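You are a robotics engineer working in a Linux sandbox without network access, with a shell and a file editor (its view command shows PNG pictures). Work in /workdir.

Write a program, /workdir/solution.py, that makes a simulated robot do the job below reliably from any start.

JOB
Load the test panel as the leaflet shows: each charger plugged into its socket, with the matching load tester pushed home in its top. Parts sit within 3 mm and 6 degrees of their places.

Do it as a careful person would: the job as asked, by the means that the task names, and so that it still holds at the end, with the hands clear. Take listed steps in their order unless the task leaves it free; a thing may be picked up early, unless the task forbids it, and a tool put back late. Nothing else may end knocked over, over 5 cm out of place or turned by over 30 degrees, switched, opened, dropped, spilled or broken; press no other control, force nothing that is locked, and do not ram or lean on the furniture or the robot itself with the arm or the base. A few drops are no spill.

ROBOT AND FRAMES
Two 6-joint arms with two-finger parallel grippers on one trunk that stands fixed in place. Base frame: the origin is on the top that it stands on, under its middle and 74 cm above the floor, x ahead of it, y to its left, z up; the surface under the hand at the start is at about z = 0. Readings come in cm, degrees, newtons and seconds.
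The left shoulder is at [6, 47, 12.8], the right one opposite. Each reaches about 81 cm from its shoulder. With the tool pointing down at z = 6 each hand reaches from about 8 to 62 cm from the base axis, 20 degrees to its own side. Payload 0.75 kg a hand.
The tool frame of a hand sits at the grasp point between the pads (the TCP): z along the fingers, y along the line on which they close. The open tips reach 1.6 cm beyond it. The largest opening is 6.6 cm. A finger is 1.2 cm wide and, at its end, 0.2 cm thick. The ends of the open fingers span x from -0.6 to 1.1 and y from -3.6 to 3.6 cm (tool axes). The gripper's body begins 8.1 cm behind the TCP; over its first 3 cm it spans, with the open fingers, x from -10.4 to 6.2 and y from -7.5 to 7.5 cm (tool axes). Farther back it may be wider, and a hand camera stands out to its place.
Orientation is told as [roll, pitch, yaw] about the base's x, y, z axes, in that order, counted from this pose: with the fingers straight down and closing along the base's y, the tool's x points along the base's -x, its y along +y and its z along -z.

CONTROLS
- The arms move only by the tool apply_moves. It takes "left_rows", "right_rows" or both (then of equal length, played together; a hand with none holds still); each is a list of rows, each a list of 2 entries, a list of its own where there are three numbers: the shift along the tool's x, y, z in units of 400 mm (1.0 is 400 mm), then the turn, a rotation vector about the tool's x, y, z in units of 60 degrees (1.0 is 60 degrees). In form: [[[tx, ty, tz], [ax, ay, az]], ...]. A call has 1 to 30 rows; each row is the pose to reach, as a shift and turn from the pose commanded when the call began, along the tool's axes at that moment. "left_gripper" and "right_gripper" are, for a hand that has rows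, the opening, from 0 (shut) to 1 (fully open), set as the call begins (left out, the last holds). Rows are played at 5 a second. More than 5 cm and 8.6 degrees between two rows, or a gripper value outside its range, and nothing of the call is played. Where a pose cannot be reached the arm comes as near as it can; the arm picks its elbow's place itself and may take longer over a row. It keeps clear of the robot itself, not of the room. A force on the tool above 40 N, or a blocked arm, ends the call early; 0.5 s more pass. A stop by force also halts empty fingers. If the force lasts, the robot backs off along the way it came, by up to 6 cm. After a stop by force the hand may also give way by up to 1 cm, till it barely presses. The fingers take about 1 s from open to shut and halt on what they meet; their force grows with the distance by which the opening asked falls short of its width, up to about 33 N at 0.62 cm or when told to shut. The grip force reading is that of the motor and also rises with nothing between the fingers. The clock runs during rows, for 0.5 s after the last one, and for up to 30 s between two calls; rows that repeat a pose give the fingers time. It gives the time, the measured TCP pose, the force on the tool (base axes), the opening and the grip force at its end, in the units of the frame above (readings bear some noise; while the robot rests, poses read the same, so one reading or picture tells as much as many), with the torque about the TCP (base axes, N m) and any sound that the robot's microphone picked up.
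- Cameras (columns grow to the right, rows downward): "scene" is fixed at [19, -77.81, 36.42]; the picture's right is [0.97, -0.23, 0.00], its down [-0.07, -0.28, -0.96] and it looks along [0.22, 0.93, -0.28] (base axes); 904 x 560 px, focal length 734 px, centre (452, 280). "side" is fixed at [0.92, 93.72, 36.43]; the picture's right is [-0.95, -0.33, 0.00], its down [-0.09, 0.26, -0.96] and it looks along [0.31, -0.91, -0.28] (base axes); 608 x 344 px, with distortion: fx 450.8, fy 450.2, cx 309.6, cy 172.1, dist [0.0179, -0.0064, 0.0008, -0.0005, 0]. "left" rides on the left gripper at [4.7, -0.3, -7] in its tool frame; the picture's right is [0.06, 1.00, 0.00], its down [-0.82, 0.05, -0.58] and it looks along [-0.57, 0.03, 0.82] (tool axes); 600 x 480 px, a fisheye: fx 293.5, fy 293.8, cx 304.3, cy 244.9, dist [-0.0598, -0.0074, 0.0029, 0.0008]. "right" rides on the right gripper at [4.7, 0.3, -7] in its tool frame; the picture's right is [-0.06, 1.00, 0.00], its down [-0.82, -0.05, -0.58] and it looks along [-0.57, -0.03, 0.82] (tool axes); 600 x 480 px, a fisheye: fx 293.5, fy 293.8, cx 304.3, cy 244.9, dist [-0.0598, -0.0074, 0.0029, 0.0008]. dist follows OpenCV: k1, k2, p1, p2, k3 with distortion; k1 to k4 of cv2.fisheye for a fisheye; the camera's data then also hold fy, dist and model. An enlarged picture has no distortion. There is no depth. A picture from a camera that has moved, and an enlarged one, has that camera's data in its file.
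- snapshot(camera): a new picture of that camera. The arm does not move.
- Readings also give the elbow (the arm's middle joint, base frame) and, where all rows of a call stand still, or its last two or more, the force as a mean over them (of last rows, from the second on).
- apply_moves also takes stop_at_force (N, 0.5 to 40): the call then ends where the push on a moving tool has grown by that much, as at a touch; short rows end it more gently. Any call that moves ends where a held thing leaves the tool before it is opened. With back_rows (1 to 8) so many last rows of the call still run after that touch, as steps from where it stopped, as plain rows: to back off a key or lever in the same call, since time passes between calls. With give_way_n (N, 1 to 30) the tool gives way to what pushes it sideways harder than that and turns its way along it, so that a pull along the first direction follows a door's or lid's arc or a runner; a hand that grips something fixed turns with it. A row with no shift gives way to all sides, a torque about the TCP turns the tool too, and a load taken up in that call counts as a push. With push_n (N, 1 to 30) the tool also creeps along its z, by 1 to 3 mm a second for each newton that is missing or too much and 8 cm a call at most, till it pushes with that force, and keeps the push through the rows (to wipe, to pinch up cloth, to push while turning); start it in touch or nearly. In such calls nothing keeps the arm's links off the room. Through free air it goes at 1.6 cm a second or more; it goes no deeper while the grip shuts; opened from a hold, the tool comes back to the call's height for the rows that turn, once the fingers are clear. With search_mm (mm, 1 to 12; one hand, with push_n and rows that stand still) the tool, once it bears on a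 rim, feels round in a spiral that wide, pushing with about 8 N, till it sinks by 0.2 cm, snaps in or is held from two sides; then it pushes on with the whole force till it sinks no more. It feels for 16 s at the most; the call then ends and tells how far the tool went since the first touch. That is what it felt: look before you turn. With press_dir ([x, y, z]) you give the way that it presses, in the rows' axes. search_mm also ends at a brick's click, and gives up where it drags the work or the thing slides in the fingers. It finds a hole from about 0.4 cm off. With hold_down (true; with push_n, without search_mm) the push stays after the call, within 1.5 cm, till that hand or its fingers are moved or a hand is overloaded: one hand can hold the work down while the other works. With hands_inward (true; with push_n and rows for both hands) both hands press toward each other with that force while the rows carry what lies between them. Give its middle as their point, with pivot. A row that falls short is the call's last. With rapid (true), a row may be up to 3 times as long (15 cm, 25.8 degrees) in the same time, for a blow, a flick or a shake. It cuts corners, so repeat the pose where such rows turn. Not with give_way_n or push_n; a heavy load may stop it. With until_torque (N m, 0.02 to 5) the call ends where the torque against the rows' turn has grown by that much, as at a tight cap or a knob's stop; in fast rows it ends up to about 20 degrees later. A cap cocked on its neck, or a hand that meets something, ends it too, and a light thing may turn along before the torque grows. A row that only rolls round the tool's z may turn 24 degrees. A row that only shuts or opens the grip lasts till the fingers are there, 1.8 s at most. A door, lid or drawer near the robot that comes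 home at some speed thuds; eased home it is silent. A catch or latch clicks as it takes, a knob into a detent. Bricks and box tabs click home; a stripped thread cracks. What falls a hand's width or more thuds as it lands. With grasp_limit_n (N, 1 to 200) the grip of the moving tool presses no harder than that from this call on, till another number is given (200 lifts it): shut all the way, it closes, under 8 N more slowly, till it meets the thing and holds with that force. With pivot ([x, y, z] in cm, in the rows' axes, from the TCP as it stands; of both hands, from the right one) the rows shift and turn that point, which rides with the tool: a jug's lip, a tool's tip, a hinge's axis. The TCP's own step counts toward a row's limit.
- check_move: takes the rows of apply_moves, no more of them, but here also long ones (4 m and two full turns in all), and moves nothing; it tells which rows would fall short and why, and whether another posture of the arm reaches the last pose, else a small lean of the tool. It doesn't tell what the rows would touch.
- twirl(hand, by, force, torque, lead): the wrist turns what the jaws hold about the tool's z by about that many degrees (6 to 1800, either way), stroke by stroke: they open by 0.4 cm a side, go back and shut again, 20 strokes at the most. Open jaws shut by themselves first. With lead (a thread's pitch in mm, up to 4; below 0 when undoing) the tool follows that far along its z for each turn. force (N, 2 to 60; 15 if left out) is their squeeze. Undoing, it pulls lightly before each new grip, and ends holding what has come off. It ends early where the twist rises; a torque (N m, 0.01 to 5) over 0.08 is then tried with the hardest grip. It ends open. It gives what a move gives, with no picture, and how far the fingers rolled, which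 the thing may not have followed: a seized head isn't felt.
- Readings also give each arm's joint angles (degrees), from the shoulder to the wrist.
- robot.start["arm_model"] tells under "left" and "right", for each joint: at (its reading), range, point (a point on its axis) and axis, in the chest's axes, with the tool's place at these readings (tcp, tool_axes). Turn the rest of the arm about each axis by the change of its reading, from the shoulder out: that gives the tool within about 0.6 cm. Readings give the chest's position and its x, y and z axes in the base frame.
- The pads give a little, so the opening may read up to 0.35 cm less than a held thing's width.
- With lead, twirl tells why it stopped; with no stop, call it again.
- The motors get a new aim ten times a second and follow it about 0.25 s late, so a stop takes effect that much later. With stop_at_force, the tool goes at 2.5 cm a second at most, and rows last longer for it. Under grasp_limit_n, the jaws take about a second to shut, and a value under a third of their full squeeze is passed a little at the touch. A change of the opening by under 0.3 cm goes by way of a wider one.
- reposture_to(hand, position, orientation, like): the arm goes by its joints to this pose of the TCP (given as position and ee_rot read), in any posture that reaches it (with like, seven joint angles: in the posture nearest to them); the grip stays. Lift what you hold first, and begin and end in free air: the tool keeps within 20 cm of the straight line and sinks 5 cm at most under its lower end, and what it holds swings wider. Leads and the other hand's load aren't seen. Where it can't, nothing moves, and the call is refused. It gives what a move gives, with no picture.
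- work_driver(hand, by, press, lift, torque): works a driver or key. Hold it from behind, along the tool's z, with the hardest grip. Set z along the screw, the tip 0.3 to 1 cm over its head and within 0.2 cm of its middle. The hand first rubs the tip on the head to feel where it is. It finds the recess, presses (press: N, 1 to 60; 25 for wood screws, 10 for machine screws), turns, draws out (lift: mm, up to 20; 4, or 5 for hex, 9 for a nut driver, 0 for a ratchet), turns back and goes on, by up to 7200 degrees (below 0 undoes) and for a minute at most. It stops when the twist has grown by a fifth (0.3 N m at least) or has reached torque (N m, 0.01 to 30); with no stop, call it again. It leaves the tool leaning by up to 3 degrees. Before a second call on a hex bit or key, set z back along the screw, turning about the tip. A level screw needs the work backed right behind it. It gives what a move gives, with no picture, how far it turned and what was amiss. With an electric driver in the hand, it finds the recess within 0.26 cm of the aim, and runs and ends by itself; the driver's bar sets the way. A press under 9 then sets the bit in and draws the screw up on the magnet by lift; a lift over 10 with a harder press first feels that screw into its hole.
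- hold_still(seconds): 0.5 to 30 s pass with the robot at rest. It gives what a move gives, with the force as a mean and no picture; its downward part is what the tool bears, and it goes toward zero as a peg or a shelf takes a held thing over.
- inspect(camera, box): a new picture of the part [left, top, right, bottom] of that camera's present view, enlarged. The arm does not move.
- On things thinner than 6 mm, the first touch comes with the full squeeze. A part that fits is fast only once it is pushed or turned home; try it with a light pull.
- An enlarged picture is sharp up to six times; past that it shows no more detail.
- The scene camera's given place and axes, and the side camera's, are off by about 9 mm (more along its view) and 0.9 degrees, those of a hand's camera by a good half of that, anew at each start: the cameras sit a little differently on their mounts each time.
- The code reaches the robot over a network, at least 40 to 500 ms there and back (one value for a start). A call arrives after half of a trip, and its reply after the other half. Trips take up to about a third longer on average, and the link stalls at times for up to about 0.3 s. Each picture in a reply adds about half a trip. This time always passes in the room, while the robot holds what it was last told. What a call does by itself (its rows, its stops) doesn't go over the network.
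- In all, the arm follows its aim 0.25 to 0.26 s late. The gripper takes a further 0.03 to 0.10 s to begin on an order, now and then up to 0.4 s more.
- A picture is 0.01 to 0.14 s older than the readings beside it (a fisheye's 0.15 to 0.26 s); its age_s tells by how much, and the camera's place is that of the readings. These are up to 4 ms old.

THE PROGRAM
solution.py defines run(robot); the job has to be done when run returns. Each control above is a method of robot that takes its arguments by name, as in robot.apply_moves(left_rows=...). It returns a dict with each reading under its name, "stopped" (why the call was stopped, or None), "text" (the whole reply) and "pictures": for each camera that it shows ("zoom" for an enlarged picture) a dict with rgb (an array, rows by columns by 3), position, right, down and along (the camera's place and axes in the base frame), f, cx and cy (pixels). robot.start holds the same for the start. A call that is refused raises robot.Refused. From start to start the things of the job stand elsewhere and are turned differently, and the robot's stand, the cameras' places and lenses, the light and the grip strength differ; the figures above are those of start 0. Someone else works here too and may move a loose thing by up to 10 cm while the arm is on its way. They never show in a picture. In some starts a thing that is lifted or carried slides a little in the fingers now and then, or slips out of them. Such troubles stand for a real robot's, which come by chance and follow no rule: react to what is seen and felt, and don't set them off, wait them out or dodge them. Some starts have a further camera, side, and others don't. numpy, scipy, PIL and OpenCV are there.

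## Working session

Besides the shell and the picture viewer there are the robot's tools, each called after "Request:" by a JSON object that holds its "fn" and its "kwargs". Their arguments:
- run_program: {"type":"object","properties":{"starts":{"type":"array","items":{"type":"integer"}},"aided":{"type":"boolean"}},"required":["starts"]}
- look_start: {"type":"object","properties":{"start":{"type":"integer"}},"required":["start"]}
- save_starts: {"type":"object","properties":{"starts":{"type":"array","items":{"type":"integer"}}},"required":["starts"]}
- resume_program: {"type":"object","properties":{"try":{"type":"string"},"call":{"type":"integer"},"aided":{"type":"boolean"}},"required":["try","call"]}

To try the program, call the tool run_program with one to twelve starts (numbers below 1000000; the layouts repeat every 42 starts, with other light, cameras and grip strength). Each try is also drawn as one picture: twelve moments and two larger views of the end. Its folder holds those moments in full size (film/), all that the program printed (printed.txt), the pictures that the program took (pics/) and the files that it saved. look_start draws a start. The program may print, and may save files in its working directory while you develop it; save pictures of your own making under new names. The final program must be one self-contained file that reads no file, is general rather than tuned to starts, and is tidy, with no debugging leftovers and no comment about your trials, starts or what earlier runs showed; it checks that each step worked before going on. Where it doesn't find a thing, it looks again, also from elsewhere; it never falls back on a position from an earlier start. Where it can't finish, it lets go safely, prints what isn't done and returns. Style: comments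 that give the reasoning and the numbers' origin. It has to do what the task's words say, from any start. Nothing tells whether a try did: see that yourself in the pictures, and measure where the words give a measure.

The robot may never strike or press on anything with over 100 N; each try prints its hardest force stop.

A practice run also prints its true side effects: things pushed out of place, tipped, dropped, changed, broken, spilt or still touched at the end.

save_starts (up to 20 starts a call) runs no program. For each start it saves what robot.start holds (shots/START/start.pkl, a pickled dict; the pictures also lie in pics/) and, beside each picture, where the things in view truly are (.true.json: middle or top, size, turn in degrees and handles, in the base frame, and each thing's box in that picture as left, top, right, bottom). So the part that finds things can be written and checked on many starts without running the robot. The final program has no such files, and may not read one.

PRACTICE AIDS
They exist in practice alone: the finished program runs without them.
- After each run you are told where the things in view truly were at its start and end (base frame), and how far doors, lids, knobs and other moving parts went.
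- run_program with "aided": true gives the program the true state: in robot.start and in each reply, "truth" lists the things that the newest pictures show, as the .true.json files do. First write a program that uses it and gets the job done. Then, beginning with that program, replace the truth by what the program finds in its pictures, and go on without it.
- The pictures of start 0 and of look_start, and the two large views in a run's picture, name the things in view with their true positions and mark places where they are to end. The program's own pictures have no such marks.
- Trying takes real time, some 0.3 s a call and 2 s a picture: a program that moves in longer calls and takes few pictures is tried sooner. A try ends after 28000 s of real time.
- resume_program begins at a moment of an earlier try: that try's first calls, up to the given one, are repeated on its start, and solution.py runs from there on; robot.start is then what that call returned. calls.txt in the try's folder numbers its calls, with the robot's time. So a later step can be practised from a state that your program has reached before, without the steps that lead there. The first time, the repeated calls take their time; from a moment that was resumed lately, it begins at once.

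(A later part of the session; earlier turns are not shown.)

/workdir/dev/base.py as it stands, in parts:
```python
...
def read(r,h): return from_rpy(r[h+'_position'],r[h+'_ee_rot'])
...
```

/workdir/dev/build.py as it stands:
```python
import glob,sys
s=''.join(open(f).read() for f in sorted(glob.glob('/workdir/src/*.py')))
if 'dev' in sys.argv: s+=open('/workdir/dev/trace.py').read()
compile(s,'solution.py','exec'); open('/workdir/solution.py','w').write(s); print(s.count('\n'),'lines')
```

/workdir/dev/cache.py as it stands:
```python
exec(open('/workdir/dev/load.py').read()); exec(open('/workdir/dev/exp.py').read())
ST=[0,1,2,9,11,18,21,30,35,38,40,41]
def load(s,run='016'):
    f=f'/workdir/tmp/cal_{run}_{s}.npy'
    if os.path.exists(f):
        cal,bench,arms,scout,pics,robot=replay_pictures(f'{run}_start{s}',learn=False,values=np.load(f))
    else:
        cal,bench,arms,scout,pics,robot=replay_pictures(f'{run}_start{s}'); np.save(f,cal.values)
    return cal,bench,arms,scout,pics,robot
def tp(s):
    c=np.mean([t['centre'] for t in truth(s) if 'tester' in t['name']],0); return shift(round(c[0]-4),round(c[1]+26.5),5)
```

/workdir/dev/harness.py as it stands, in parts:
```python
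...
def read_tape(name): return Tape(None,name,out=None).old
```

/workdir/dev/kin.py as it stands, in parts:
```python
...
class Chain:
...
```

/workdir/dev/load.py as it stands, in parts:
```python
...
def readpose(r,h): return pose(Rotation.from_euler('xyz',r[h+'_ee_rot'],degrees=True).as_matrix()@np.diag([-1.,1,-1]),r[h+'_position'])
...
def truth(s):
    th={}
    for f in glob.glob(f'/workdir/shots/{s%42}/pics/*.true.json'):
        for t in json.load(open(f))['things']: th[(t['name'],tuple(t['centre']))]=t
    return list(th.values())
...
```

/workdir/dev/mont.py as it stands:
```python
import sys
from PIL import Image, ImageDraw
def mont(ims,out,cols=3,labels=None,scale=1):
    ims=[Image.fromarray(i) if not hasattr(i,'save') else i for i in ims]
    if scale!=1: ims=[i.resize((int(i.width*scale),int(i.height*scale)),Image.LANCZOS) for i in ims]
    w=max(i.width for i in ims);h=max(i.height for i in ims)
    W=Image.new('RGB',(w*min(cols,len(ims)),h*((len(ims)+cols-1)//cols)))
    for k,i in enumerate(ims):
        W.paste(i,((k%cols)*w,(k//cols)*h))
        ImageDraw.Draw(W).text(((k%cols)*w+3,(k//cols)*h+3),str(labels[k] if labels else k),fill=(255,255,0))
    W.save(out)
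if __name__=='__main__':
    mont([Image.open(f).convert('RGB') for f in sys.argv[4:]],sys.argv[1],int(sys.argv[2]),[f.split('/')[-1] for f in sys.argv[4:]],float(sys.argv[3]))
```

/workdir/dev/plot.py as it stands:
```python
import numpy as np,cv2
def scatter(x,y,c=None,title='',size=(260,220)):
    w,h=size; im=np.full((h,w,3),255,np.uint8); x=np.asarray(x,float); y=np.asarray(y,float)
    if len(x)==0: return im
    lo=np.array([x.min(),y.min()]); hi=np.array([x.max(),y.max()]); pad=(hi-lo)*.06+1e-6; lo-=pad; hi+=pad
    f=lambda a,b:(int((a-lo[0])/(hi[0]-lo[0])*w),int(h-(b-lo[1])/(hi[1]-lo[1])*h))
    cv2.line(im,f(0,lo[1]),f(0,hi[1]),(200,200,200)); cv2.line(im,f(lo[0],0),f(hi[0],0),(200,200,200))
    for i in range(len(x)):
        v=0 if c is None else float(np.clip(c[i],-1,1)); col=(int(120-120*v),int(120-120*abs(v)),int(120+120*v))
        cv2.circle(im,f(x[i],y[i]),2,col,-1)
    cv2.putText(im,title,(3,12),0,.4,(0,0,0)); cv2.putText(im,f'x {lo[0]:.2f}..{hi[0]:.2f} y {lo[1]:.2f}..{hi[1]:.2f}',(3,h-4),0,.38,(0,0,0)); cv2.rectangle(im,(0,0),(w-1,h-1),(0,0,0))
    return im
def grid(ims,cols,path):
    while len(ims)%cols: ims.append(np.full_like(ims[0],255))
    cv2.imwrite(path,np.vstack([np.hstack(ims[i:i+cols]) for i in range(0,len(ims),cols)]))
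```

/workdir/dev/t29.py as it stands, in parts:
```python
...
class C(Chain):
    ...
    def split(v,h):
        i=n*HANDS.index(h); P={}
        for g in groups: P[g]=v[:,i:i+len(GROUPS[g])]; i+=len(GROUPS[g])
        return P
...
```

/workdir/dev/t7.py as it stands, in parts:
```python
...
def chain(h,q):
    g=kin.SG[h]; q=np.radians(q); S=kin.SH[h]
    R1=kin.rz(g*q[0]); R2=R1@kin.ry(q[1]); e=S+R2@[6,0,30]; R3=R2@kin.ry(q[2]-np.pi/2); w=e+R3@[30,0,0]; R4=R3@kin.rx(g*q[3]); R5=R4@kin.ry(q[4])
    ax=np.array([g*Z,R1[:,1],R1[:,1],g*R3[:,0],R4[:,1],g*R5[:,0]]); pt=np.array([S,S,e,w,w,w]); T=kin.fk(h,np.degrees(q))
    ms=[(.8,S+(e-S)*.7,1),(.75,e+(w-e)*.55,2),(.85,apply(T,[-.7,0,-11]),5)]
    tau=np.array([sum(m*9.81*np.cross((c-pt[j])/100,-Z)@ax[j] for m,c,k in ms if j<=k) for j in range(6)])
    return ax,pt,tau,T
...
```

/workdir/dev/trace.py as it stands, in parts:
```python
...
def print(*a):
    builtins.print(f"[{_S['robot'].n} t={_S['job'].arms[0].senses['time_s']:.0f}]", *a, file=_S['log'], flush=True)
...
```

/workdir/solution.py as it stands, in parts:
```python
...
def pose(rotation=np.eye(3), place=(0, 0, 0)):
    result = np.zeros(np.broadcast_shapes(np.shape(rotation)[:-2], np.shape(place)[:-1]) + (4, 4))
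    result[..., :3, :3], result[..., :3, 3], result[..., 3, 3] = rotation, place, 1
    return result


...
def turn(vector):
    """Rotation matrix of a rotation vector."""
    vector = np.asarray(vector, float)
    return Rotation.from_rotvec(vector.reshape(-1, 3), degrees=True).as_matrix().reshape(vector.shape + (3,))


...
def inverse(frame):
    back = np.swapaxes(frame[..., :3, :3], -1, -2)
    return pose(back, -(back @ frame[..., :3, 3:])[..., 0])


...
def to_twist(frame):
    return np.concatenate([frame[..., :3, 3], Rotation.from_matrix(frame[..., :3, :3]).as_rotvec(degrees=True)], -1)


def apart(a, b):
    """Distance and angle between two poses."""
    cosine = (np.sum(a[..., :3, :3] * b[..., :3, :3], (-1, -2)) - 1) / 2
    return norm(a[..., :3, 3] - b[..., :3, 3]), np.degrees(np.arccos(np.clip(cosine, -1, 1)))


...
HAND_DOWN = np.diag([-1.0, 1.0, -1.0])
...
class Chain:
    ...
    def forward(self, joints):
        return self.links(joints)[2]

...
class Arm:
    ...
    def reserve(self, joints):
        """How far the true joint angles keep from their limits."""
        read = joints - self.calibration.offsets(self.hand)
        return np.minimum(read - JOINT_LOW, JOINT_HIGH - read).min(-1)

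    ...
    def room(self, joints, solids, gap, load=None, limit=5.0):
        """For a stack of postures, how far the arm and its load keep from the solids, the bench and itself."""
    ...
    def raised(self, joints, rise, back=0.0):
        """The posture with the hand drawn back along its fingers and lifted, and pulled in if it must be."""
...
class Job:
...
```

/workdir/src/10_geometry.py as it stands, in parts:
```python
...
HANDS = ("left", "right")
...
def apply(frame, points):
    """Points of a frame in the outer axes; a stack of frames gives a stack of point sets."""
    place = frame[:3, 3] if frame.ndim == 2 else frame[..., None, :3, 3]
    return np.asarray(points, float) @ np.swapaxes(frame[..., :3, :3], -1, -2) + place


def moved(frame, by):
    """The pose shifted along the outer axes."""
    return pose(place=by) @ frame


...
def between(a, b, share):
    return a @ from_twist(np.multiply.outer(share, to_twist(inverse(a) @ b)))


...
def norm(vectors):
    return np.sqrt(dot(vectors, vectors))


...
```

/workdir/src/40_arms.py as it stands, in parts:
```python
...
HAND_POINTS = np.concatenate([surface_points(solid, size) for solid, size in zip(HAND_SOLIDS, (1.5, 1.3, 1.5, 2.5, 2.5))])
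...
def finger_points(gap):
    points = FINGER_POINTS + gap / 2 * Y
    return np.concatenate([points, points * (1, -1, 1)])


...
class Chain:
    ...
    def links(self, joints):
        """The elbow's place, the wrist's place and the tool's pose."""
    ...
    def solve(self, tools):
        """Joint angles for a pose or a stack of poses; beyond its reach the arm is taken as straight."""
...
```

View /workdir/tmp/u2.png

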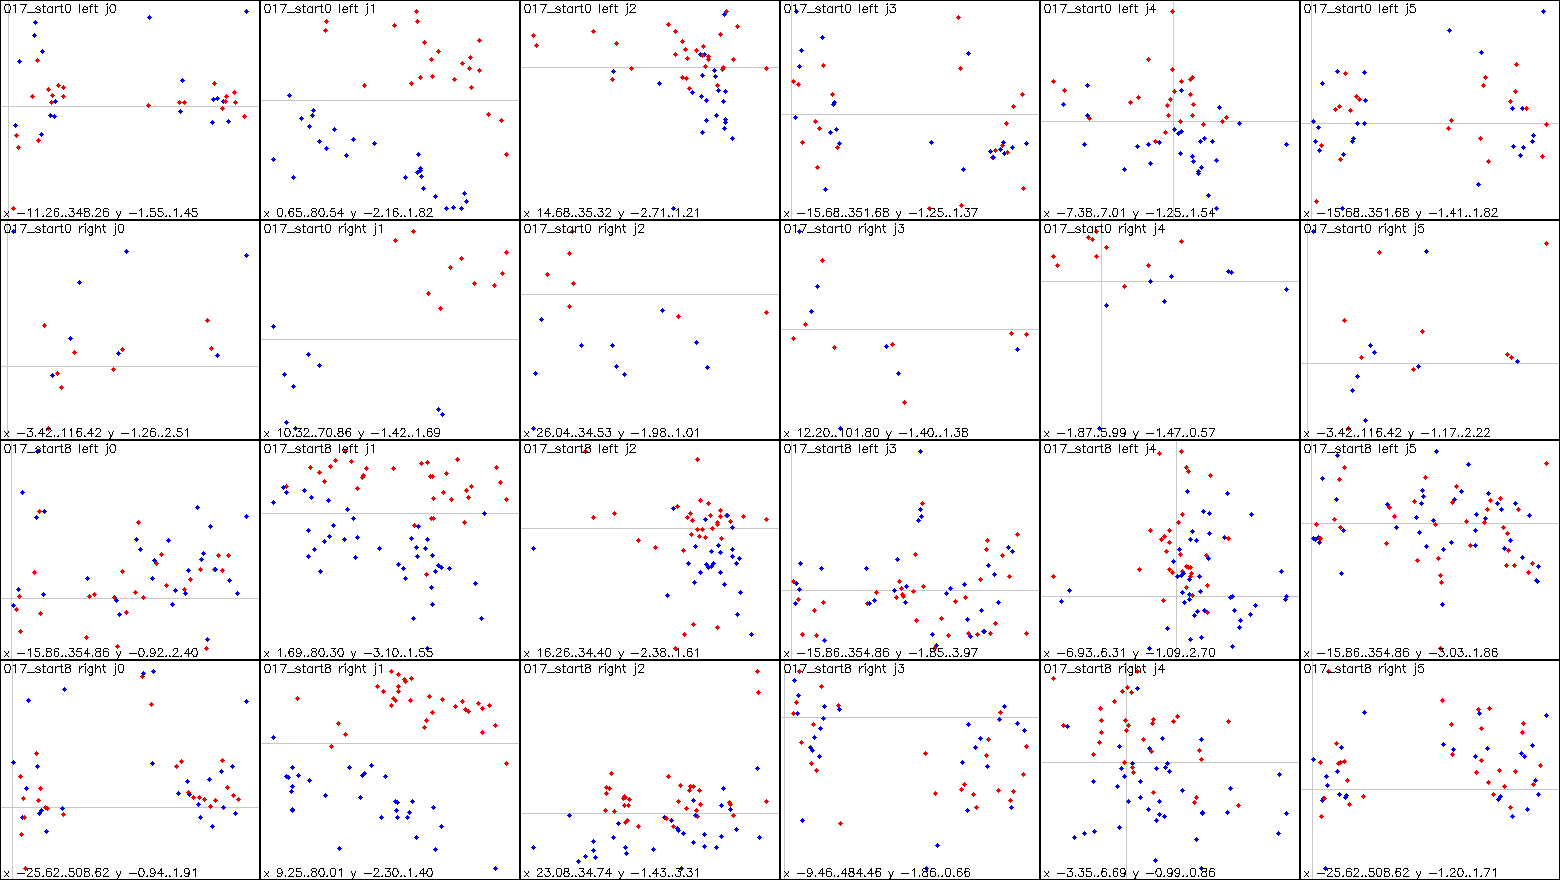

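```bash
cd /workdir; python3 - <<'EOF'
exec(open('/workdir/dev/load.py').read())
from harness import *
t=read_tape('017_start0'); ch=Chain(t[0][2],'left')
k="left hand out of reach, approached as far as the arm can"
for n,(nm,kw,r) in enumerate(t):
    if isinstance(r,dict) and k in r:
        P=readpose(r,'left'); q=ch.solve(P); e,w,T=ch.links(q); pts=apply(P,HAND_POINTS)
        d=norm((pts-ch.shoulder)[:,:2]); i=d.argmin()
        print(n,r[k][:100],'tcp',P[:3,3],'z',P[:3,2],'x',P[:3,0],'wrist',w,'q',q.round(),'near',pts[i].round(1),d[i].round(1))
EOF
grep -l check_move dev/*.py survey*.py; cat dev/exp.py | head -60; ls runs/017_start0 runs/017_start0/film
```

```text
201 row 3 (row 3: the arm would meet the robot's body; short by 0.6 cm and 1.0 degrees) tcp [19.54 37.04  5.69] z [ 0.36  0.62 -0.7 ] x [-0.31 -0.63 -0.71] wrist [12.32 24.72 19.69] q [ 74.  -3. 144. -32.  76. 155.] near [10.9 37.3 13. ] 10.8
211 row 4 (row 4: the arm would meet the robot's body; short by 0.5 cm and 1.0 degrees) tcp [19.5  36.67  5.55] z [ 0.37  0.6  -0.71] x [-0.33 -0.63 -0.71] wrist [12.07 24.62 19.68] q [ 75.  -3. 144. -32.  76. 155.] near [10.9 37.2 12.9] 10.9
334 row 3 (row 3: the arm would meet the robot's body; short by 0.8 cm and 1.0 degrees) tcp [19.44 36.78  5.72] z [ 0.36  0.6  -0.71] x [-0.31 -0.64 -0.7 ] wrist [12.17 24.76 19.96] q [ 75.  -4. 144. -32.  76. 155.] near [10.8 37.2 13. ] 10.9
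344 row 5 (row 5: the arm would meet the robot's body; short by 1.2 cm and 2.0 degrees) tcp [19.44 36.65  5.45] z [ 0.37  0.6  -0.71] x [-0.33 -0.63 -0.7 ] wrist [12.1  24.66 19.67] q [ 75.  -3. 144. -32.  75. 155.] near [10.8 37.2 12.8] 10.9
352 row 23 (row 23: the arm would meet the robot's body; short by 0.5 cm and 3.0 degrees) tcp [17.46 40.6   9.5 ] z [-0.09  0.62 -0.78] x [-0.33 -0.76 -0.56] wrist [19.2  28.21 25.1 ] q [ 55. -13. 140. -17.  88. 133.] near [12.  39.2 19.4] 9.8
354 row 1 (row 1: the arm would meet the robot's body; short by 0.8 cm and 3.0 degrees) tcp [17.47 40.61  9.48] z [-0.08  0.62 -0.78] x [-0.33 -0.75 -0.56] wrist [19.16 28.19 25.06] q [ 55. -13. 140. -17.  88. 133.] near [12.  39.2 19.4] 9.8
362 row 26 (row 26: the arm would meet the robot's body; short by 0.9 cm and 0.0 degrees) tcp [18.71 37.07  7.45] z [ 0.33  0.65 -0.68] x [-0.31 -0.61 -0.73] wrist [12.05 24.1  21.14] q [ 75.  -5. 142. -29.  82. 153.] near [10.2 36.9 14.9] 10.9
364 row 1 (row 1: the arm would meet the robot's body; short by 0.8 cm and 0.0 degrees) tcp [18.68 37.14  7.26] z [ 0.33  0.65 -0.68] x [-0.31 -0.61 -0.73] wrist [12.   24.18 20.95] q [ 75.  -5. 143. -30.  82. 153.] near [10.1 37.  14.8] 10.9
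372 row 24 (row 24: the arm would meet the robot's body; short by 0.4 cm and 2.0 degrees) tcp [17.93 40.53  9.63] z [-0.07  0.63 -0.77] x [-0.32 -0.75 -0.58] wrist [19.38 27.97 25.13] q [ 55. -12. 140. -18.  88. 134.] near [12.3 39.  19.4] 10.2
374 row 1 (row 1: the arm would meet the robot's body; short by 0.9 cm and 3.0 degrees) tcp [17.94 40.53  9.58] z [-0.07  0.63 -0.77] x [-0.32 -0.75 -0.58] wrist [19.37 27.97 25.08] q [ 55. -12. 140. -18.  88. 134.] near [12.3 39.  19.3] 10.2
382 row 24 (row 24: the arm would meet the robot's body; short by 0.5 cm and 3.0 degrees) tcp [17.56 40.51  9.68] z [-0.08  0.62 -0.78] x [-0.32 -0.76 -0.57] wrist [19.15 28.09 25.27] q [ 55. -13. 140. -17.  88. 134.] near [12.  39.  19.5] 9.9
384 row 1 (row 1: the arm would meet the robot's body; short by 0.9 cm and 3.0 degrees) tcp [17.53 40.58  9.63] z [-0.08  0.62 -0.78] x [-0.32 -0.75 -0.57] wrist [19.07 28.13 25.2 ] q [ 55. -13. 140. -17.  88. 134.] near [11.9 39.1 19.4] 9.9
394 row 1 (row 1: the arm would meet the robot's body; short by 0.8 cm and 0.0 degrees) tcp [19.14 37.42  6.82] z [ 0.33  0.65 -0.69] x [-0.31 -0.61 -0.73] wrist [12.6  24.45 20.56] q [ 74.  -4. 143. -30.  80. 153.] near [10.6 37.2 14.4] 10.8
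402 row 23 (row 23: the arm would meet the robot's body; short by 0.8 cm and 6.0 degrees) tcp [18.4  38.03  9.56] z [ 0.27  0.73 -0.63] x [-0.47 -0.47 -0.75] wrist [13.05 23.38 22.08] q [ 73.  -5. 140. -28.  90. 138.] near [11.2 37.1 18.3] 11.2
404 row 1 (row 1: the arm would meet the robot's body; short by 1.0 cm and 2.0 degrees) tcp [18.39 38.05  9.55] z [ 0.27  0.73 -0.63] x [-0.47 -0.47 -0.75] wrist [13.07 23.38 22.06] q [ 73.  -5. 140. -28.  90. 138.] near [11.2 37.1 18.3] 11.2
414 row 1 (row 1: the arm would meet the robot's body; short by 0.7 cm and 0.0 degrees) tcp [18.77 36.79  6.74] z [ 0.34  0.63 -0.69] x [-0.3  -0.62 -0.72] wrist [11.93 24.1  20.6 ] q [ 76.  -4. 143. -30.  80. 155.] near [10.1 36.7 14.1] 11.0
424 row 2 (row 2: the arm would meet the robot's body; short by 0.4 cm and 0.0 degrees) tcp [17.97 36.09  5.48] z [ 0.38  0.68 -0.62] x [-0.35 -0.52 -0.78] wrist [10.29 22.46 17.93] q [ 80.   3. 142. -30.  81. 155.] near [ 9.4 35.8 12.9] 11.7
432 row 23 (row 23: the arm would meet the robot's body; short by 0.3 cm and 2.0 degrees) tcp [17.68 40.69  9.63] z [-0.08  0.62 -0.78] x [-0.32 -0.76 -0.57] wrist [19.24 28.27 25.23] q [ 55. -13. 140. -17.  88. 134.] near [12.1 39.2 19.4] 9.9
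434 row 1 (row 1: the arm would meet the robot's body; short by 0.9 cm and 3.0 degrees) tcp [17.68 40.7   9.6 ] z [-0.08  0.62 -0.78] x [-0.32 -0.75 -0.57] wrist [19.18 28.25 25.18] q [ 55. -13. 140. -17.  88. 134.] near [12.1 39.2 19.4] 9.8
442 row 24 (row 24: the arm would meet the robot's body; short by 0.9 cm and 9.0 degrees) tcp [18.87 38.8   9.52] z [ 0.18  0.65 -0.74] x [-0.53 -0.57 -0.63] wrist [15.22 25.78 24.25] q [ 67. -11. 141. -25.  86. 130.] near [12.6 38.8 19. ] 10.5
444 row 1 (row 1: the arm would meet the robot's body; short by 1.0 cm and 2.0 degrees) tcp [18.86 38.81  9.5 ] z [ 0.18  0.65 -0.74] x [-0.53 -0.57 -0.63] wrist [15.21 25.79 24.23] q [ 67. -11. 141. -25.  86. 130.] near [12.6 38.8 19. ] 10.5
dev/exp.py
# helpers for the aided experiments
from harness import Tape,read_tape
def rig(robot):
    cal=Calibration(); senses=dict(robot.start); bench=Bench(cal,[Chain(robot.start,h).shoulder for h in HANDS])
    arms=[Arm(robot,h,bench,senses) for h in HANDS]; arms[0].other,arms[1].other=arms[1],arms[0]
    return cal,bench,arms,Scout(arms,bench)
def replay_pictures(name,upto=10**9,learn=True,values=None):
    """all hand pictures of a try, with the calibration redone"""
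    robot=Tape(None,name,out=None); cal,bench,arms,scout=rig(robot); senses=arms[0].senses; pics=[]; hands=dict(zip(HANDS,arms))
    if values is not None: cal.values=values; cal.knows_panel=True
    else:
        for a in arms: a.find_mount(a.picture(robot.start['pictures'][a.hand]))
    for i,(n,kw,r) in enumerate(robot.old[1:upto],1):
        if isinstance(r,str): continue
        if n in ('snapshot','inspect'):
            if kw['camera'] not in HANDS: continue
            p=hands[kw['camera']].picture(list(r['pictures'].values())[0]); p.call=i; pics.append(p)
            if n=='snapshot':
                scout.pictures.append(p)
                if learn: scout.sight_panel(p)
        elif n!='check_move': senses.update(r)
    for p in pics: p.arm.place(p)
    scout.balance()
    for p in pics: p.arm.place(p)
    return cal,bench,arms,scout,pics,robot
def all_truth(entries):
    th=[]
    for n,kw,r in entries:
        for t in (r.get('truth') or []) if isinstance(r,dict) else []:
            if not any(t['name']==u['name'] and norm(np.subtract(t['centre'],u['centre']))<1.5 for u in th): th.append(t)
    return th
def quiet():
    f=open('log.txt','w')
    def p(*a):
        import builtins; builtins.print(*a,file=f,flush=True)
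    globals()['print']=p
runs/017_start0:
calls.txt
film
film.png
log.txt
pics
printed.txt
solution.py
tape.pkl

runs/017_start0/film:
00_0s.png
01_31s.png
02_82s.png
03_114s.png
04_179s.png
05_235s.png
06_332s.png
07_413s.png
08_510s.png
09_658s.png
10_910s.png
11_1016s.png
```

```bash
cd /workdir; python3 - <<'EOF'
exec(open('/workdir/dev/load.py').read())
rows=[]
for s in range(42):
    for t in truth(s):
        if 'charger' in t['name'] or 'tester' in t['name'] and 'rack' not in t['name']:
            c=np.array(t['centre']); rows.append((min(norm(c[:2]-(6,47)),norm(c[:2]-(6,-47))),norm(c[:2]),s,t['name'],c))
for r in sorted(rows,key=lambda r:r[0])[:12]: print(r)
for r in sorted(rows,key=lambda r:r[1])[:8]: print(r)
EOF
cat dev/t41.py; cat dev/t42.py | head -40
```

```text
(np.float64(13.413426109685773), np.float64(50.29234534201005), 19, 'white fast charger', array([19.4, 46.4,  1.4]))
(np.float64(13.961733416735907), np.float64(36.27299270807414), 16, 'black fast charger', array([11.8, 34.3,  1.4]))
(np.float64(14.50137924474772), np.float64(51.45959580097769), 40, 'white fast charger', array([20.5, 47.2,  1.4]))
(np.float64(14.668674105044397), np.float64(36.16586788672435), 21, 'black fast charger', array([12.6, 33.9,  1.4]))
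(np.float64(15.098675438593942), np.float64(40.977676849719046), 15, 'green fast charger', array([17.4, 37.1,  1.4]))
(np.float64(15.161134522191933), np.float64(35.89791080271942), 9, 'black fast charger', array([12.9, 33.5,  2.2]))
(np.float64(15.326447729333765), np.float64(38.71562991867754), 2, 'black fast charger', array([15.9, 35.3,  1.4]))
(np.float64(15.781318069160132), np.float64(36.989863476363354), 27, 'black fast charger', array([14.8, 33.9,  1.4]))
(np.float64(16.70927885936434), np.float64(40.25170803829323), 9, 'yellow load tester', array([ 18.4, -35.8,   3.8]))
(np.float64(16.70927885936434), np.float64(40.25170803829323), 35, 'yellow load tester', array([ 18.4, -35.8,   3.8]))
(np.float64(16.70927885936434), np.float64(40.25170803829323), 36, 'yellow load tester', array([ 18.4, -35.8,   3.8]))
(np.float64(16.743058263053378), np.float64(34.18669331772232), 8, 'black fast charger', array([12.8, 31.7,  1.4]))
(np.float64(35.48309456628606), np.float64(11.943617542436629), 35, 'green fast charger', array([ 2.4, 11.7,  1.4]))
(np.float64(41.39106183706816), np.float64(12.394353553130555), 2, 'green fast charger', array([10.9,  5.9,  1.4]))
(np.float64(35.04126139282089), np.float64(12.747156545677157), 36, 'black fast charger', array([ 4.3, 12. ,  1.4]))
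(np.float64(39.08362828602278), np.float64(13.480726983364063), 12, 'black fast charger', array([10.7,  8.2,  1.4]))
(np.float64(37.46384924163559), np.float64(13.577186748365802), 24, 'black fast charger', array([9.5, 9.7, 1.4]))
(np.float64(41.03656905736638), np.float64(14.758048651498612), 6, 'green fast charger', array([13.2, -6.6,  1.4]))
(np.float64(44.24590376520746), np.float64(15.546703830716014), 37, 'black fast charger', array([15.1,  3.7,  1.4]))
(np.float64(34.410463524922186), np.float64(16.120794025109312), 9, 'white fast charger', array([ 9.8, 12.8,  1.4]))
exec(open('/workdir/dev/cache.py').read())
class R: pass
def world(s,seed=0):
    rng=np.random.default_rng(s+100*seed)
    robot=R(); robot.start=pickle.load(open(f'/workdir/shots/{s}/start.pkl','rb')); cal,bench,arms,scout=rig(robot)
    P=tp(s); cal.values[-3:]=P[0,3],P[1,3],0; cal.knows_panel=True; bench.floor=0; th=truth(s)
    lf=([t for t in th if t['name']=='leaflet']+[dict(centre=(P[0,3]+32,P[1,3]),yaw=-90)])[0]; F=shift(*lf['centre'][:2],0)@spin(Z,lf['yaw']+90)@shift(-9.65,0,0)
    for m,T in zip(FURNITURE,(F,P@shift(4,27.5,-5),P@shift(4,-26.5,-5))): bench.furniture[m.name]=m.solid.at(T)
    bench.furniture['wall']=wall_at(F[0,3]+15)
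    if os.path.exists(f'tmp/parts_{s}.pkl') and seed==0:
        bench.parts=[Part(MODELS[c],T) for c,T in pickle.load(open(f'tmp/parts_{s}.pkl','rb'))]
    else:
        for t in th:
            if 'charger' in t['name']:
                k=180*rng.integers(2); B=shift(*t['centre'])@spin(Z,t['yaw']-90)
                if t['tilt']<45: T=B@shift(0,0,.95)
                elif t['centre'][2]>2: T=B@spin(Z,k)@spin(X,90)@shift(0,0,.95)
                else: T=B@spin(Z,k)@spin(Y,90)@shift(0,0,.95)
                bench.parts.append(Part(MODELS[t['name'].split()[0]],T))
        for x in (-3.6,3.6):
            for y,c in ((5.3,'red'),(0,'blue'),(-5.3,'yellow')): bench.parts.append(Part(MODELS[c],P@shift(4+x,-26.5+y,-.8)))
    return cal,bench,arms
LAY=[dict(charger=MODELS[a],tester=MODELS[b]) for a,b in (('white','yellow'),('black','red'),('green','blue'),('green','blue'),('white','yellow'),('black','red'))]
if __name__=='__main__':
  seed=int(sys.argv[1])
  for s in map(int,sys.argv[2:]):
    cal,bench,arms=world(s,seed); pl=Planner(arms,bench); t0=time.process_time(); out=[]
    for kind,h,order in (('charger',2.5,(2,1,0,5,4,3)),('tester',7.6,range(6))):
        for k in order:
            seat=cal.panel()@shift(*SOCKETS[k]+h*Z); cands=[p for p in bench.parts if p.model is LAY[k][kind] and p.socket is None]
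            cands.sort(key=lambda p:pl.direct(p,seat).cost); txt='' if cands else '-'
            for p in cands:
                for n in range(3):
                    c,done=pl.plan(p,seat)
                    if c is None: txt+=f'FAIL{p.place.round()}'; break
                    p.frame=c.goal; sk=c.sites[0].variant(c.index)
                    txt+=c.arm.hand[0].upper()+('*' if sk else '')+(f'{angle_between(c.tool(-1)[:3,2],-Z):.0f}({c.cost:.0f})' if done else ('p' if p.place[2]>5 else 't')+f'({c.cost:.0f})')
                    if done: p.socket=k; break
                if p.socket is not None: break
            out.append(txt)
        out.append('|')
    print(s,tp(s)[:2,3],' '.join(out),round(time.process_time()-t0),flush=True)
exec(open('/workdir/dev/t41.py').read().split("if __name__")[0])
for s in range(42):
  for seed in (0,1,2):
    cal,bench,arms=world(s,seed); pl=Planner(arms,bench)
    for p in bench.parts:
        if p.model.kind!='charger': continue
        c=cheapest([Carry(pl.pick_site(a,p)) for a in arms])
        if c.cost>3.5:
            pts=apply(p.frame,p.model.skin)
            near={k:round(float(v.clearance(pts).min()),1) for k,v in dict(bench.furniture,panel=bench.panel_solid(),**{str(q)+str(i):q.solids()[0] for i,q in enumerate(bench.parts) if q is not p}).items() if v.clearance(pts).min()<3}
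            t0=time.process_time(); c2=cheapest([Carry(pl.pick_site(a,p,cramped_grasps(p))) for a in arms]); print(round(c2.cost,1),c2.width,c2.grasps.openings[c2.index].round(1),c2.sites[0].variant(c2.index),round(time.process_time()-t0,1),'|',s,p,p.place,'z',p.frame[:3,2],'cost',round(c.cost,1),near)
```

```bash
cd /workdir; mkdir -p bak/04 && cp -r src bak/04/; cat > dev/e_guard.py <<'EOF'

import pickle
def run(robot):
    job=Job(robot); job.bench.floor=0; rng=np.random.default_rng(1); out=[]
    for k in range(700):
        arm=job.arms[k%5==4]; trunk=k%5 in(2,3) or (k%10==9)
        centre=np.array([0,0,0.]) if trunk else arm.chain.shoulder*(1,1,0)
        for _ in range(200):
            az=rng.uniform(-100,100) if trunk else rng.uniform(-110,40)*arm.side
            out_dir=turn(az*Z)@X; z=rng.uniform(1.5,8) if rng.random()<.7 else rng.uniform(8,35)
            tilt=rng.uniform(0,70); R=turn(rng.uniform(0,360)*Z)@turn(tilt*Y)@turn((rng.choice([0,180])+rng.normal(0,25 if tilt>30 else 200))*Z)@HAND_DOWN
            tools=pose(R,centre+z*Z+np.outer(np.arange(30,8.5,-1),out_dir)); q=arm.chain.solve(tools)
            ok=(arm.reserve(q)>2)&(apart(arm.chain.forward(q),tools)[0]<.01); ok[1:]&=np.abs(np.diff(q,axis=0)).max(1)<12
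            ok&=arm.room(q,job.bench.robot,5.6)>0
            n=len(ok) if ok.all() else ok.argmin()
            if n>=8: break
        mid=arm.raised(q[0],12)
        path=np.concatenate([np.linspace(arm.joints,mid,7)[1:],np.linspace(mid,q[0],3)[1:-1],q[:n]]); aims=arm.motors.forward(path)
        tw=to_twist(inverse(arm.aim)@aims)
        try: r=robot.check_move(**{arm.hand+'_rows':[[(t[:3]/40).tolist(),(t[3:]/60).tolist()] for t in tw]})['text']
        except robot.Refused as e: r='REF'+str(e)
        out.append((arm.hand,trunk,path,r))
        if k%50==49: pickle.dump((robot.start,out),open('guard.pkl','wb'))
EOF
python3 dev/build.py; cat dev/e_guard.py >> solution.py
```

```text
2056 lines
```

Request:
{"fn": "run_program", "kwargs": {"starts": [0]}}

```text
start 0: the program ran to its end; ended at 90 s after 700 calls; force stops 0; side effects: none; picture: runs/018_start0/film.png
truly, at the start (base frame, cm): white fast charger middle [22.2, 26.7, 1.4], turned -155.0 degrees; yellow load tester middle [40.6, -30.8, 3.8], turned -90.0 degrees; black fast charger middle [50.6, 12.4, 1.4], turned 94.0 degrees; red load tester middle [40.6, -20.2, 3.8], turned -90.0 degrees; green fast charger middle [50.8, 32.0, 1.4], turned -20.0 degrees; blue load tester middle [40.6, -25.5, 3.8], turned -90.0 degrees; green fast charger middle [40.3, 48.0, 1.4], turned 68.0 degrees; blue load tester middle [33.4, -25.5, 3.8], turned -90.0 degrees; white fast charger middle [22.1, 40.2, 1.4], turned -31.0 degrees; yellow load tester middle [33.4, -30.8, 3.8], turned -90.0 degrees; black fast charger middle [43.7, 16.0, 3.3], turned 179.0 degrees; red load tester middle [33.4, -20.2, 3.8], turned -90.0 degrees; leaflet middle [66.6, 1.6, 13.3], turned -89.0 degrees
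truly, at the end (base frame, cm): white fast charger middle [22.2, 26.7, 1.4], turned -155.0 degrees; yellow load tester middle [40.6, -30.8, 3.8], turned -90.0 degrees; black fast charger middle [50.6, 12.4, 1.4], turned 94.0 degrees; red load tester middle [40.6, -20.2, 3.8], turned -90.0 degrees; green fast charger middle [50.8, 32.0, 1.4], turned -20.0 degrees; blue load tester middle [40.6, -25.5, 3.8], turned -90.0 degrees; green fast charger middle [40.3, 48.0, 1.4], turned 68.0 degrees; blue load tester middle [33.4, -25.5, 3.8], turned -90.0 degrees; white fast charger middle [22.1, 40.2, 1.4], turned -31.0 degrees; yellow load tester middle [33.4, -30.8, 3.8], turned -90.0 degrees; black fast charger middle [43.7, 16.0, 3.3], turned 179.0 degrees; red load tester middle [33.4, -20.2, 3.8], turned -90.0 degrees; leaflet middle [66.6, 1.6, 13.3], turned -89.0 degrees
```

```bash
cd /workdir; python3 - <<'EOF'
import pickle,re,collections
start,out=pickle.load(open('runs/018_start0/guard.pkl','rb'))
for o in out[:8]: print(o[0],o[1],len(o[2]),o[3][:700],'\n')
c=collections.Counter(re.sub(r'[-\d.]+','#',l)[:110] for o in out for l in re.split(r'[\n;]',o[3]))
for k,v in c.most_common(15): print(v,k)
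EOF
```

```text
left False 18 every row is in reach 

left False 23 left hand would fall short: row 21, 22, 23 (row 21: the arm would meet the robot's body; short by 0.5 cm and 0.0 degrees; no clear posture reaches the last pose from here) 

left True 29 every row is in reach 

left True 24 every row is in reach 

right False 19 every row is in reach 

left False 29 left hand would fall short: row 5, 6, 7, 8, 9, 10, 11, 12, 13, 14, 15, 16, 17, 18, 19, 20, 21, 22, 23, 24, 25, 26, 27, 28, 29 (row 5: joint 6 at its end (1 is at the shoulder); short by 1.0 cm and 61.0 degrees; another posture of the arm reaches the last pose) 

left False 28 left hand would fall short: row 24, 25, 26, 27, 28 (row 24: the arm would meet the robot's body; short by 0.8 cm and 0.0 degrees; no clear posture reaches the last pose from here) 

left True 25 left hand would fall short: row 6, 7, 8, 9, 10, 11, 12, 13, 14, 15, 16, 17, 18, 19, 20, 21, 22, 23, 24, 25 (row 6: joint 6 at its end (1 is at the shoulder); short by 1.4 cm and 87.0 degrees; another posture of the arm reaches the last pose) 

368 every row is in reach
332  short by # cm and # degrees
174  no clear posture reaches the last pose from here)
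99  another posture of the arm reaches the last pose)
59  no clear posture reaches the last pose from here
59  it does with the tool turned by [#, #, #] degrees about the base axes)
44 left hand would fall short: row #, #, #, # (row #: the arm would meet the robot's body
40 left hand would fall short: row #, #, #, #, # (row #: the arm would meet the robot's body
25 left hand would fall short: row #, #, # (row #: the arm would meet the robot's body
22 left hand would fall short: row #, #, #, #, #, # (row #: the arm would meet the robot's body
16 left hand would fall short: row # (row #: the arm would meet the robot's body
16 left hand would fall short: row #, #, #, #, #, #, #, #, #, #, #, #, #, #, #, #, #, #, #, #, #, #, #, # (row #:
13 left hand would fall short: row #, # (row #: the arm would meet the robot's body
13 right hand would fall short: row #, #, #, # (row #: the arm would meet the robot's body
11 left hand would fall short: row #, #, #, #, #, #, #, #, #, #, #, #, #, #, #, #, #, #, #, #, # (row #: joint # 
```

```bash
cd /workdir; cat > dev/u5.py <<'EOF'
exec(open('/workdir/dev/load.py').read())
import re
from plot import *
start,out=pickle.load(open('runs/018_start0/guard.pkl','rb'))
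ch={h:Chain(start,h) for h in HANDS}
edge={0:[],1:[]}; free={0:[],1:[]}; other=[]
for h,trunk,path,r in out:
    m=re.search(r'\(row (\d+): ([^;]*); short by ([\d.]+)',r); T=ch[h].forward(path)
    n=len(path)
    if m:
        k=int(m[1])-1
        if k<8: other.append((h,m[2],path[k],path[max(k-1,0)])); continue
        if 'body' in m[2]: edge[int(trunk)].append((h,between(T[k],T[k-1],min(float(m[3]),1.)))); 
        else: other.append((h,m[2],path[k],path[k-1]))
        n=k
    free[int(trunk)]+=[(h,t) for t in T[7:n]]
if __name__=='__main__':
    import collections; print(collections.Counter(o[1] for o in other),{k:len(v) for k,v in edge.items()})
    ims=[]
    for trunk in (0,1):
        rows=[]
        for h,T in edge[trunk]:
            c=np.zeros(3) if trunk else ch[h].shoulder*(1,1,0)
            P=np.concatenate([HAND_POINTS,finger_points(6.6)]); pts=apply(T,P)-c; d=norm(pts[:,:2]); i=d.argmin(); rows.append((d[i],pts[i,2],*P[i]))
        rows=np.array(rows).reshape(-1,5)
        ims+=[scatter(rows[:,0],rows[:,1],rows[:,2]/8,f'trunk{trunk} r,z',(400,400)),scatter(rows[:,0],rows[:,2],None,'r, tool x',(400,400)),scatter(rows[:,0],rows[:,3],None,'r, tool y',(400,400)),scatter(rows[:,0],rows[:,4],None,'r, tool z',(400,400))]
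    grid(ims,4,'tmp/u2.png')
EOF
python3 dev/u5.py
```

```text
Counter({'joint 6 at its end (1 is at the shoulder)': 91, 'the arm would meet the other arm': 21, 'joint 5 at its end (1 is at the shoulder)': 6, "the arm would meet the robot's body": 4, 'the arm is stretched': 3, 'joint 5, 6 at its end (1 is at the shoulder)': 2}) {0: 203, 1: 2}
```

View /workdir/tmp/u2.png

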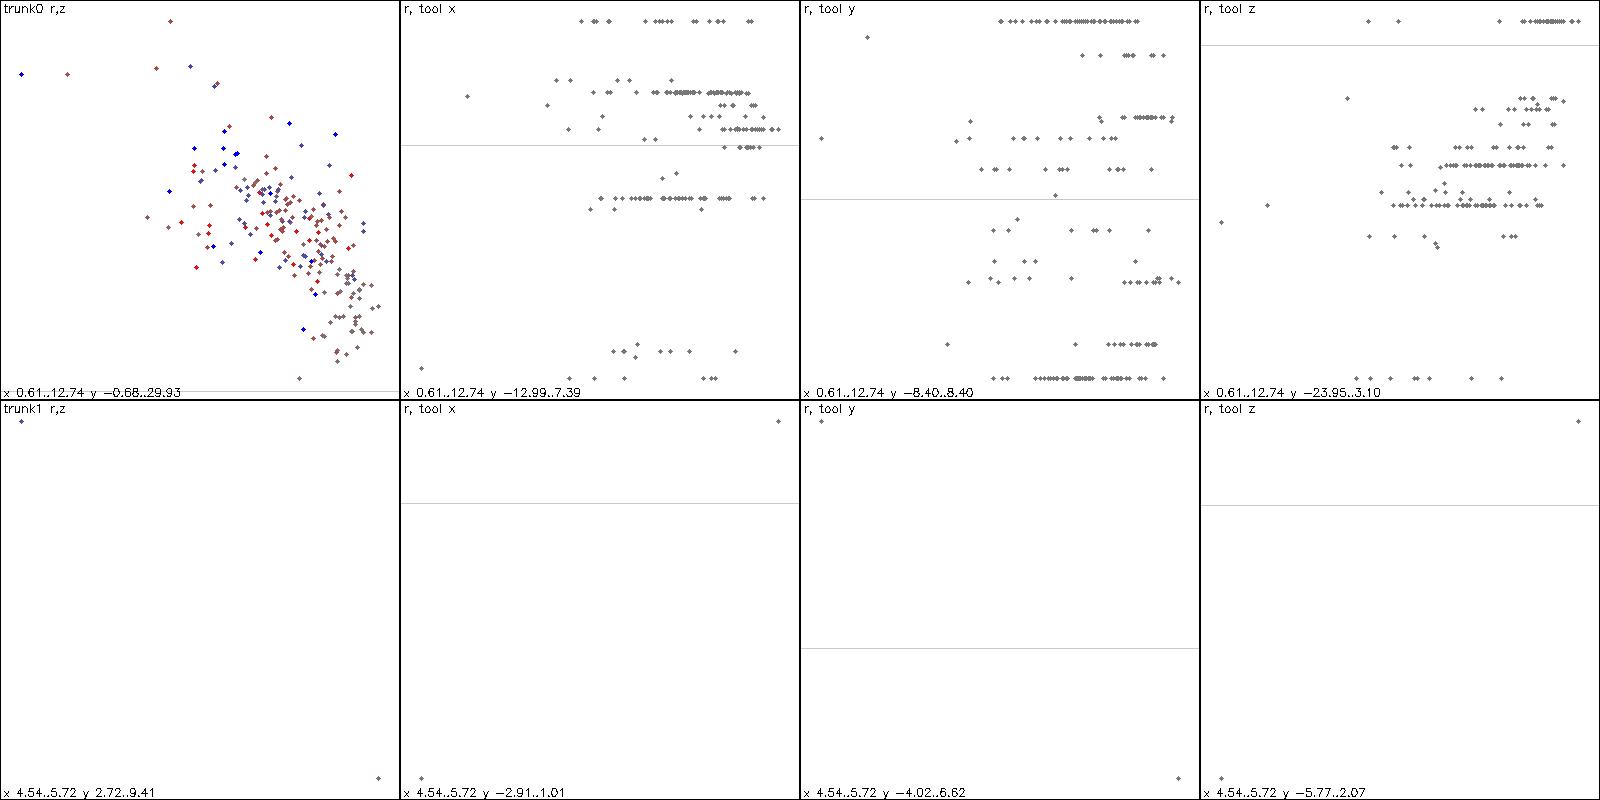

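```bash
cd /workdir; cat > dev/u6.py <<'EOF'
__name__='x'
exec(open('/workdir/dev/u5.py').read())
P=np.concatenate([HAND_POINTS,finger_points(6.6)])
E=np.array([apply(T,P)-ch[h].shoulder*(1,1,0) for h,T in edge[0]]); F=np.array([apply(T,P)-ch[h].shoulder*(1,1,0) for h,T in free[0]])
def dist(A,z0,z1,c=(0,0)): 
    return np.sqrt(norm(A[...,:2]-c)**2+np.maximum(np.maximum(z0-A[...,2],A[...,2]-z1),0)**2).min(1)
res=[]
for z0 in range(0,12,1):
    for z1 in range(z0,16,1):
        d=dist(E,z0,z1); res.append((d.std(),z0,z1,np.percentile(d,[0,10,50,90,100])))
for r in sorted(res,key=lambda r:r[0])[:6]: print(r)
_,z0,z1,_=min(res,key=lambda r:r[0])
for cx in (-1,0,1):
    for cy in (-1,0,1): print(cx,cy,dist(E,z0,z1,(cx,cy)).std().round(2),end=' | ')
d=dist(E,z0,z1); D=np.sqrt(norm(E[...,:2])**2+np.maximum(np.maximum(z0-E[...,2],E[...,2]-z1),0)**2); i=D.argmin(1)
near=E[np.arange(len(E)),i]
print(np.percentile(dist(F,z0,z1),[0,1,5]))
grid([scatter(d,P[i,0],None,'x',(400,400)),scatter(d,P[i,1],None,'y',(400,400)),scatter(d,P[i,2],None,'z',(400,400)),scatter(d,near[:,2],None,'height',(400,400))],4,'tmp/u2.png')
print([ (o[1],o[3].round(),o[2].round()) for o in other if 'joint' in o[1] or 'body' in o[1]][:6])
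EOF
python3 dev/u6.py
```

```text
(np.float64(0.7801241749829064), 4, 4, array([ 8.44, 10.41, 11.46, 12.19, 13.58]))
(np.float64(0.783340724043982), 3, 4, array([ 8.44, 10.39, 11.46, 12.19, 13.58]))
(np.float64(0.7837400614660016), 3, 3, array([ 9.1 , 10.82, 11.77, 12.59, 14.52]))
(np.float64(0.7850533735111439), 2, 4, array([ 8.44, 10.38, 11.46, 12.19, 13.58]))
(np.float64(0.7856210496864208), 1, 4, array([ 8.44, 10.38, 11.46, 12.19, 13.58]))
(np.float64(0.7856217635401788), 0, 4, array([ 8.44, 10.38, 11.46, 12.19, 13.58]))
-1 -1 1.11 | -1 0 0.88 | -1 1 0.96 | 0 -1 0.98 | 0 0 0.78 | 0 1 0.93 | 1 -1 0.95 | 1 0 0.8 | 1 1 1.01 | [ 8.46 10.65 11.91]
[('joint 6 at its end (1 is at the shoulder)', array([ 67.,  -3.,  89.,   2.,  97., -91.]), array([  73.,   -5.,   92.,    2.,   97., -124.])), ('joint 6 at its end (1 is at the shoulder)', array([ 83., -27., 122.,  -1.,  86., -72.]), array([ 92., -34., 131.,  -1.,  84., -95.])), ('joint 6 at its end (1 is at the shoulder)', array([ 99., -11., 101.,  -2., 112., -75.]), array([ 108.,  -18.,  110.,   -3.,  115., -100.])), ('joint 6 at its end (1 is at the shoulder)', array([ 62.,  -4., 100.,  16.,  91., -93.]), array([  66.,   -7.,  105.,   19.,   91., -120.])), ('joint 6 at its end (1 is at the shoulder)', array([ 97.,  -3., 110., -31.,  86., -58.]), array([109.,  -5., 116., -37.,  85., -78.])), ('joint 6 at its end (1 is at the shoulder)', array([118., -24., 130., -24.,  85., -43.]), array([134., -30., 140., -29.,  84., -60.]))]
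```

View /workdir/tmp/u2.png

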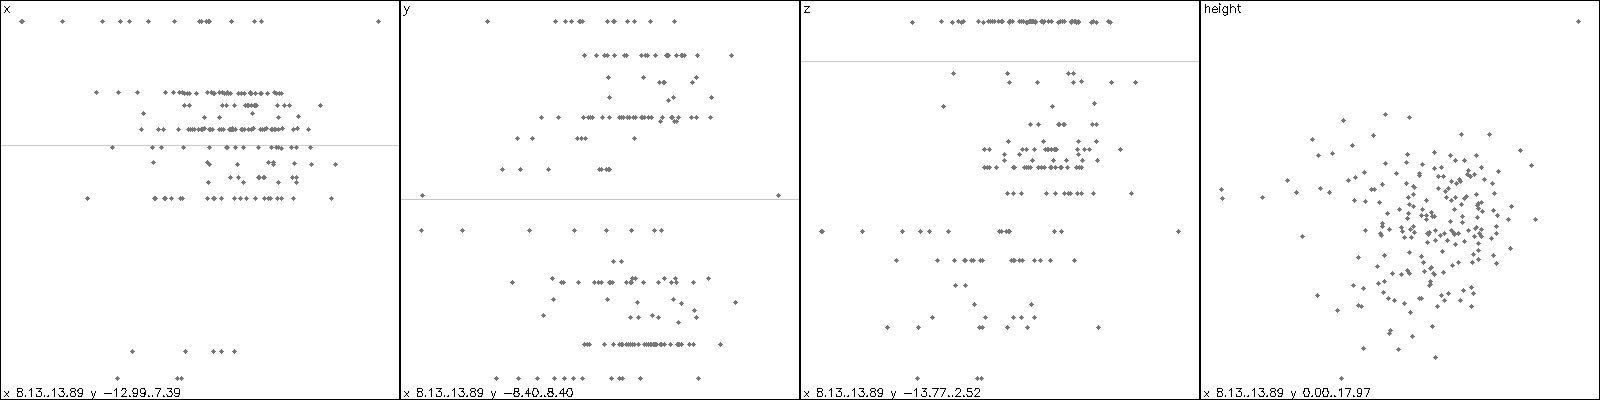

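```bash
cd /workdir; cat > dev/u7.py <<'EOF'
__name__='x'
exec(open('/workdir/dev/u5.py').read())
from scipy.optimize import least_squares
Ti=np.array([inverse(moved(T,-ch[h].shoulder*(1,1,0))) for h,T in edge[0]])
Fi=np.array([inverse(moved(T,-ch[h].shoulder*(1,1,0))) for h,T in free[0]])
def seg(c,a,b):
    t=np.clip((c-a)@(b-a)/((b-a)@(b-a)+1e-9),0,1); return norm(c-a-t[:,None]*(b-a))
def parts(p,Ti):
    c=apply(Ti,np.array([[0,0,p[0]]]))[:,0]; c[:,1]=np.abs(c[:,1])
    return np.array([seg(c,p[1:4],p[4:7])-p[7], seg(c,np.r_[p[8],0,p[9]],np.r_[p[8],p[10],p[9]])-p[11], seg(c,np.r_[p[12],0,p[13]],np.r_[p[14],0,p[15]])-p[16]])
p0=np.array([4,0,3.5,1,0,5,-6,12, 0,-9.5,6,12.5, 4,-8,-9,-12,12.])
r=least_squares(lambda p:np.r_[parts(p,Ti).min(0),.05*(p-p0)],p0,loss='soft_l1',f_scale=.2); p=r.x; d=parts(p,Ti)
print(p,np.percentile(d.min(0),[0,2,10,50,90,98,100]),np.bincount(d.argmin(0)),np.percentile(parts(p,Fi).min(0),[0,1,5]))
c=apply(Ti,np.array([[0,0,4.]]))[:,0]
grid([scatter(c[:,0],c[:,2],d.min(0),'x z',(400,400)),scatter(np.abs(c[:,1]),c[:,2],d.min(0),'y z',(400,400)),scatter(c[:,0],np.abs(c[:,1]),d.min(0),'x y',(400,400)),scatter(d.min(0),[T[2,3] for h,T in edge[0]],None,'height',(400,400))],4,'tmp/u2.png')
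EOF
python3 dev/u7.py
```

```text
[  4.43  -0.34   2.29   0.18   0.89   4.72  -4.3   13.29  -0.37 -10.     5.11  14.11   4.5  -12.34 -10.42 -12.31  13.55] [-2.34 -1.79 -0.86  0.01  0.82  1.59  2.28] [169  20  14] [-2.82 -0.6   0.51]
```

```bash
cd /workdir; cat > dev/u7.py <<'EOF'
__name__='x'
exec(open('/workdir/dev/u5.py').read())
from scipy.optimize import least_squares
P=np.concatenate([HAND_POINTS,finger_points(6.6)])
E=np.array([apply(T,P)-ch[h].shoulder*(1,1,0) for h,T in edge[0]])
def dbox(p,A): return norm(np.maximum(np.abs(A-np.r_[p[0],p[1],0])-np.r_[p[2],p[3],p[4]],0)).min(1)-p[5]
def dcyl(p,A): return np.hypot(np.maximum(norm(A[...,:2]-p[:2])-p[2],0),np.maximum(A[...,2]-p[4],0)).min(1)-p[5]
for f in (dbox,dcyl):
  for p0 in ([0,0,4,4,6,6.],[0,0,8,8,9,2.],[0,0,2,2,4,9.]):
    r=least_squares(lambda p:f(p,E),p0,loss='soft_l1',f_scale=.3); print(f.__name__,r.x,np.percentile(f(r.x,E),[0,2,10,50,90,98,100]))
D=norm(E-(0,0,4)); i=D.argmin(1); near=E[np.arange(len(E)),i]; d=D.min(1)
az=np.degrees(np.arctan2(near[:,1]*[1 if h=='left' else -1 for h,T in edge[0]],near[:,0]))
q=np.array([ch[h].solve(T) for h,T in edge[0]])
ims=[scatter(az,d,None,'az',(300,300)),scatter(near[:,2],d,None,'h',(300,300)),scatter(P[i,2],d,None,'toolz',(300,300)),scatter([T[2,2] for h,T in edge[0]],d,None,'down',(300,300))]
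ims+=[scatter(q[:,j],d,None,f'q{j}',(300,300)) for j in range(6)]
grid(ims,5,'tmp/u2.png')
EOF
python3 dev/u7.py
```

```text
dbox [-0.53  0.05  4.22  2.87  5.39  7.26] [-3.09 -1.75 -0.86 -0.01  0.58  1.08  3.28]
dbox [-3.88 -0.14 15.08 11.2  13.65 -0.  ] [0. 0. 0. 0. 0. 0. 0.]
dbox [-0.59  0.05  4.29  2.88  5.4   7.24] [-3.09 -1.75 -0.88 -0.01  0.58  1.08  3.28]
dcyl [ 0.38  0.39 12.64  0.6  20.87  0.  ] [-0. -0. -0. -0. -0. -0. -0.]
dcyl [ 0.49 -0.34 12.25 -6.51 15.24  0.  ] [-0. -0. -0. -0. -0. -0. -0.]
dcyl [-0.28  0.08 12.37 22.68 19.71  0.  ] [-0. -0. -0. -0. -0. -0. -0.]
```

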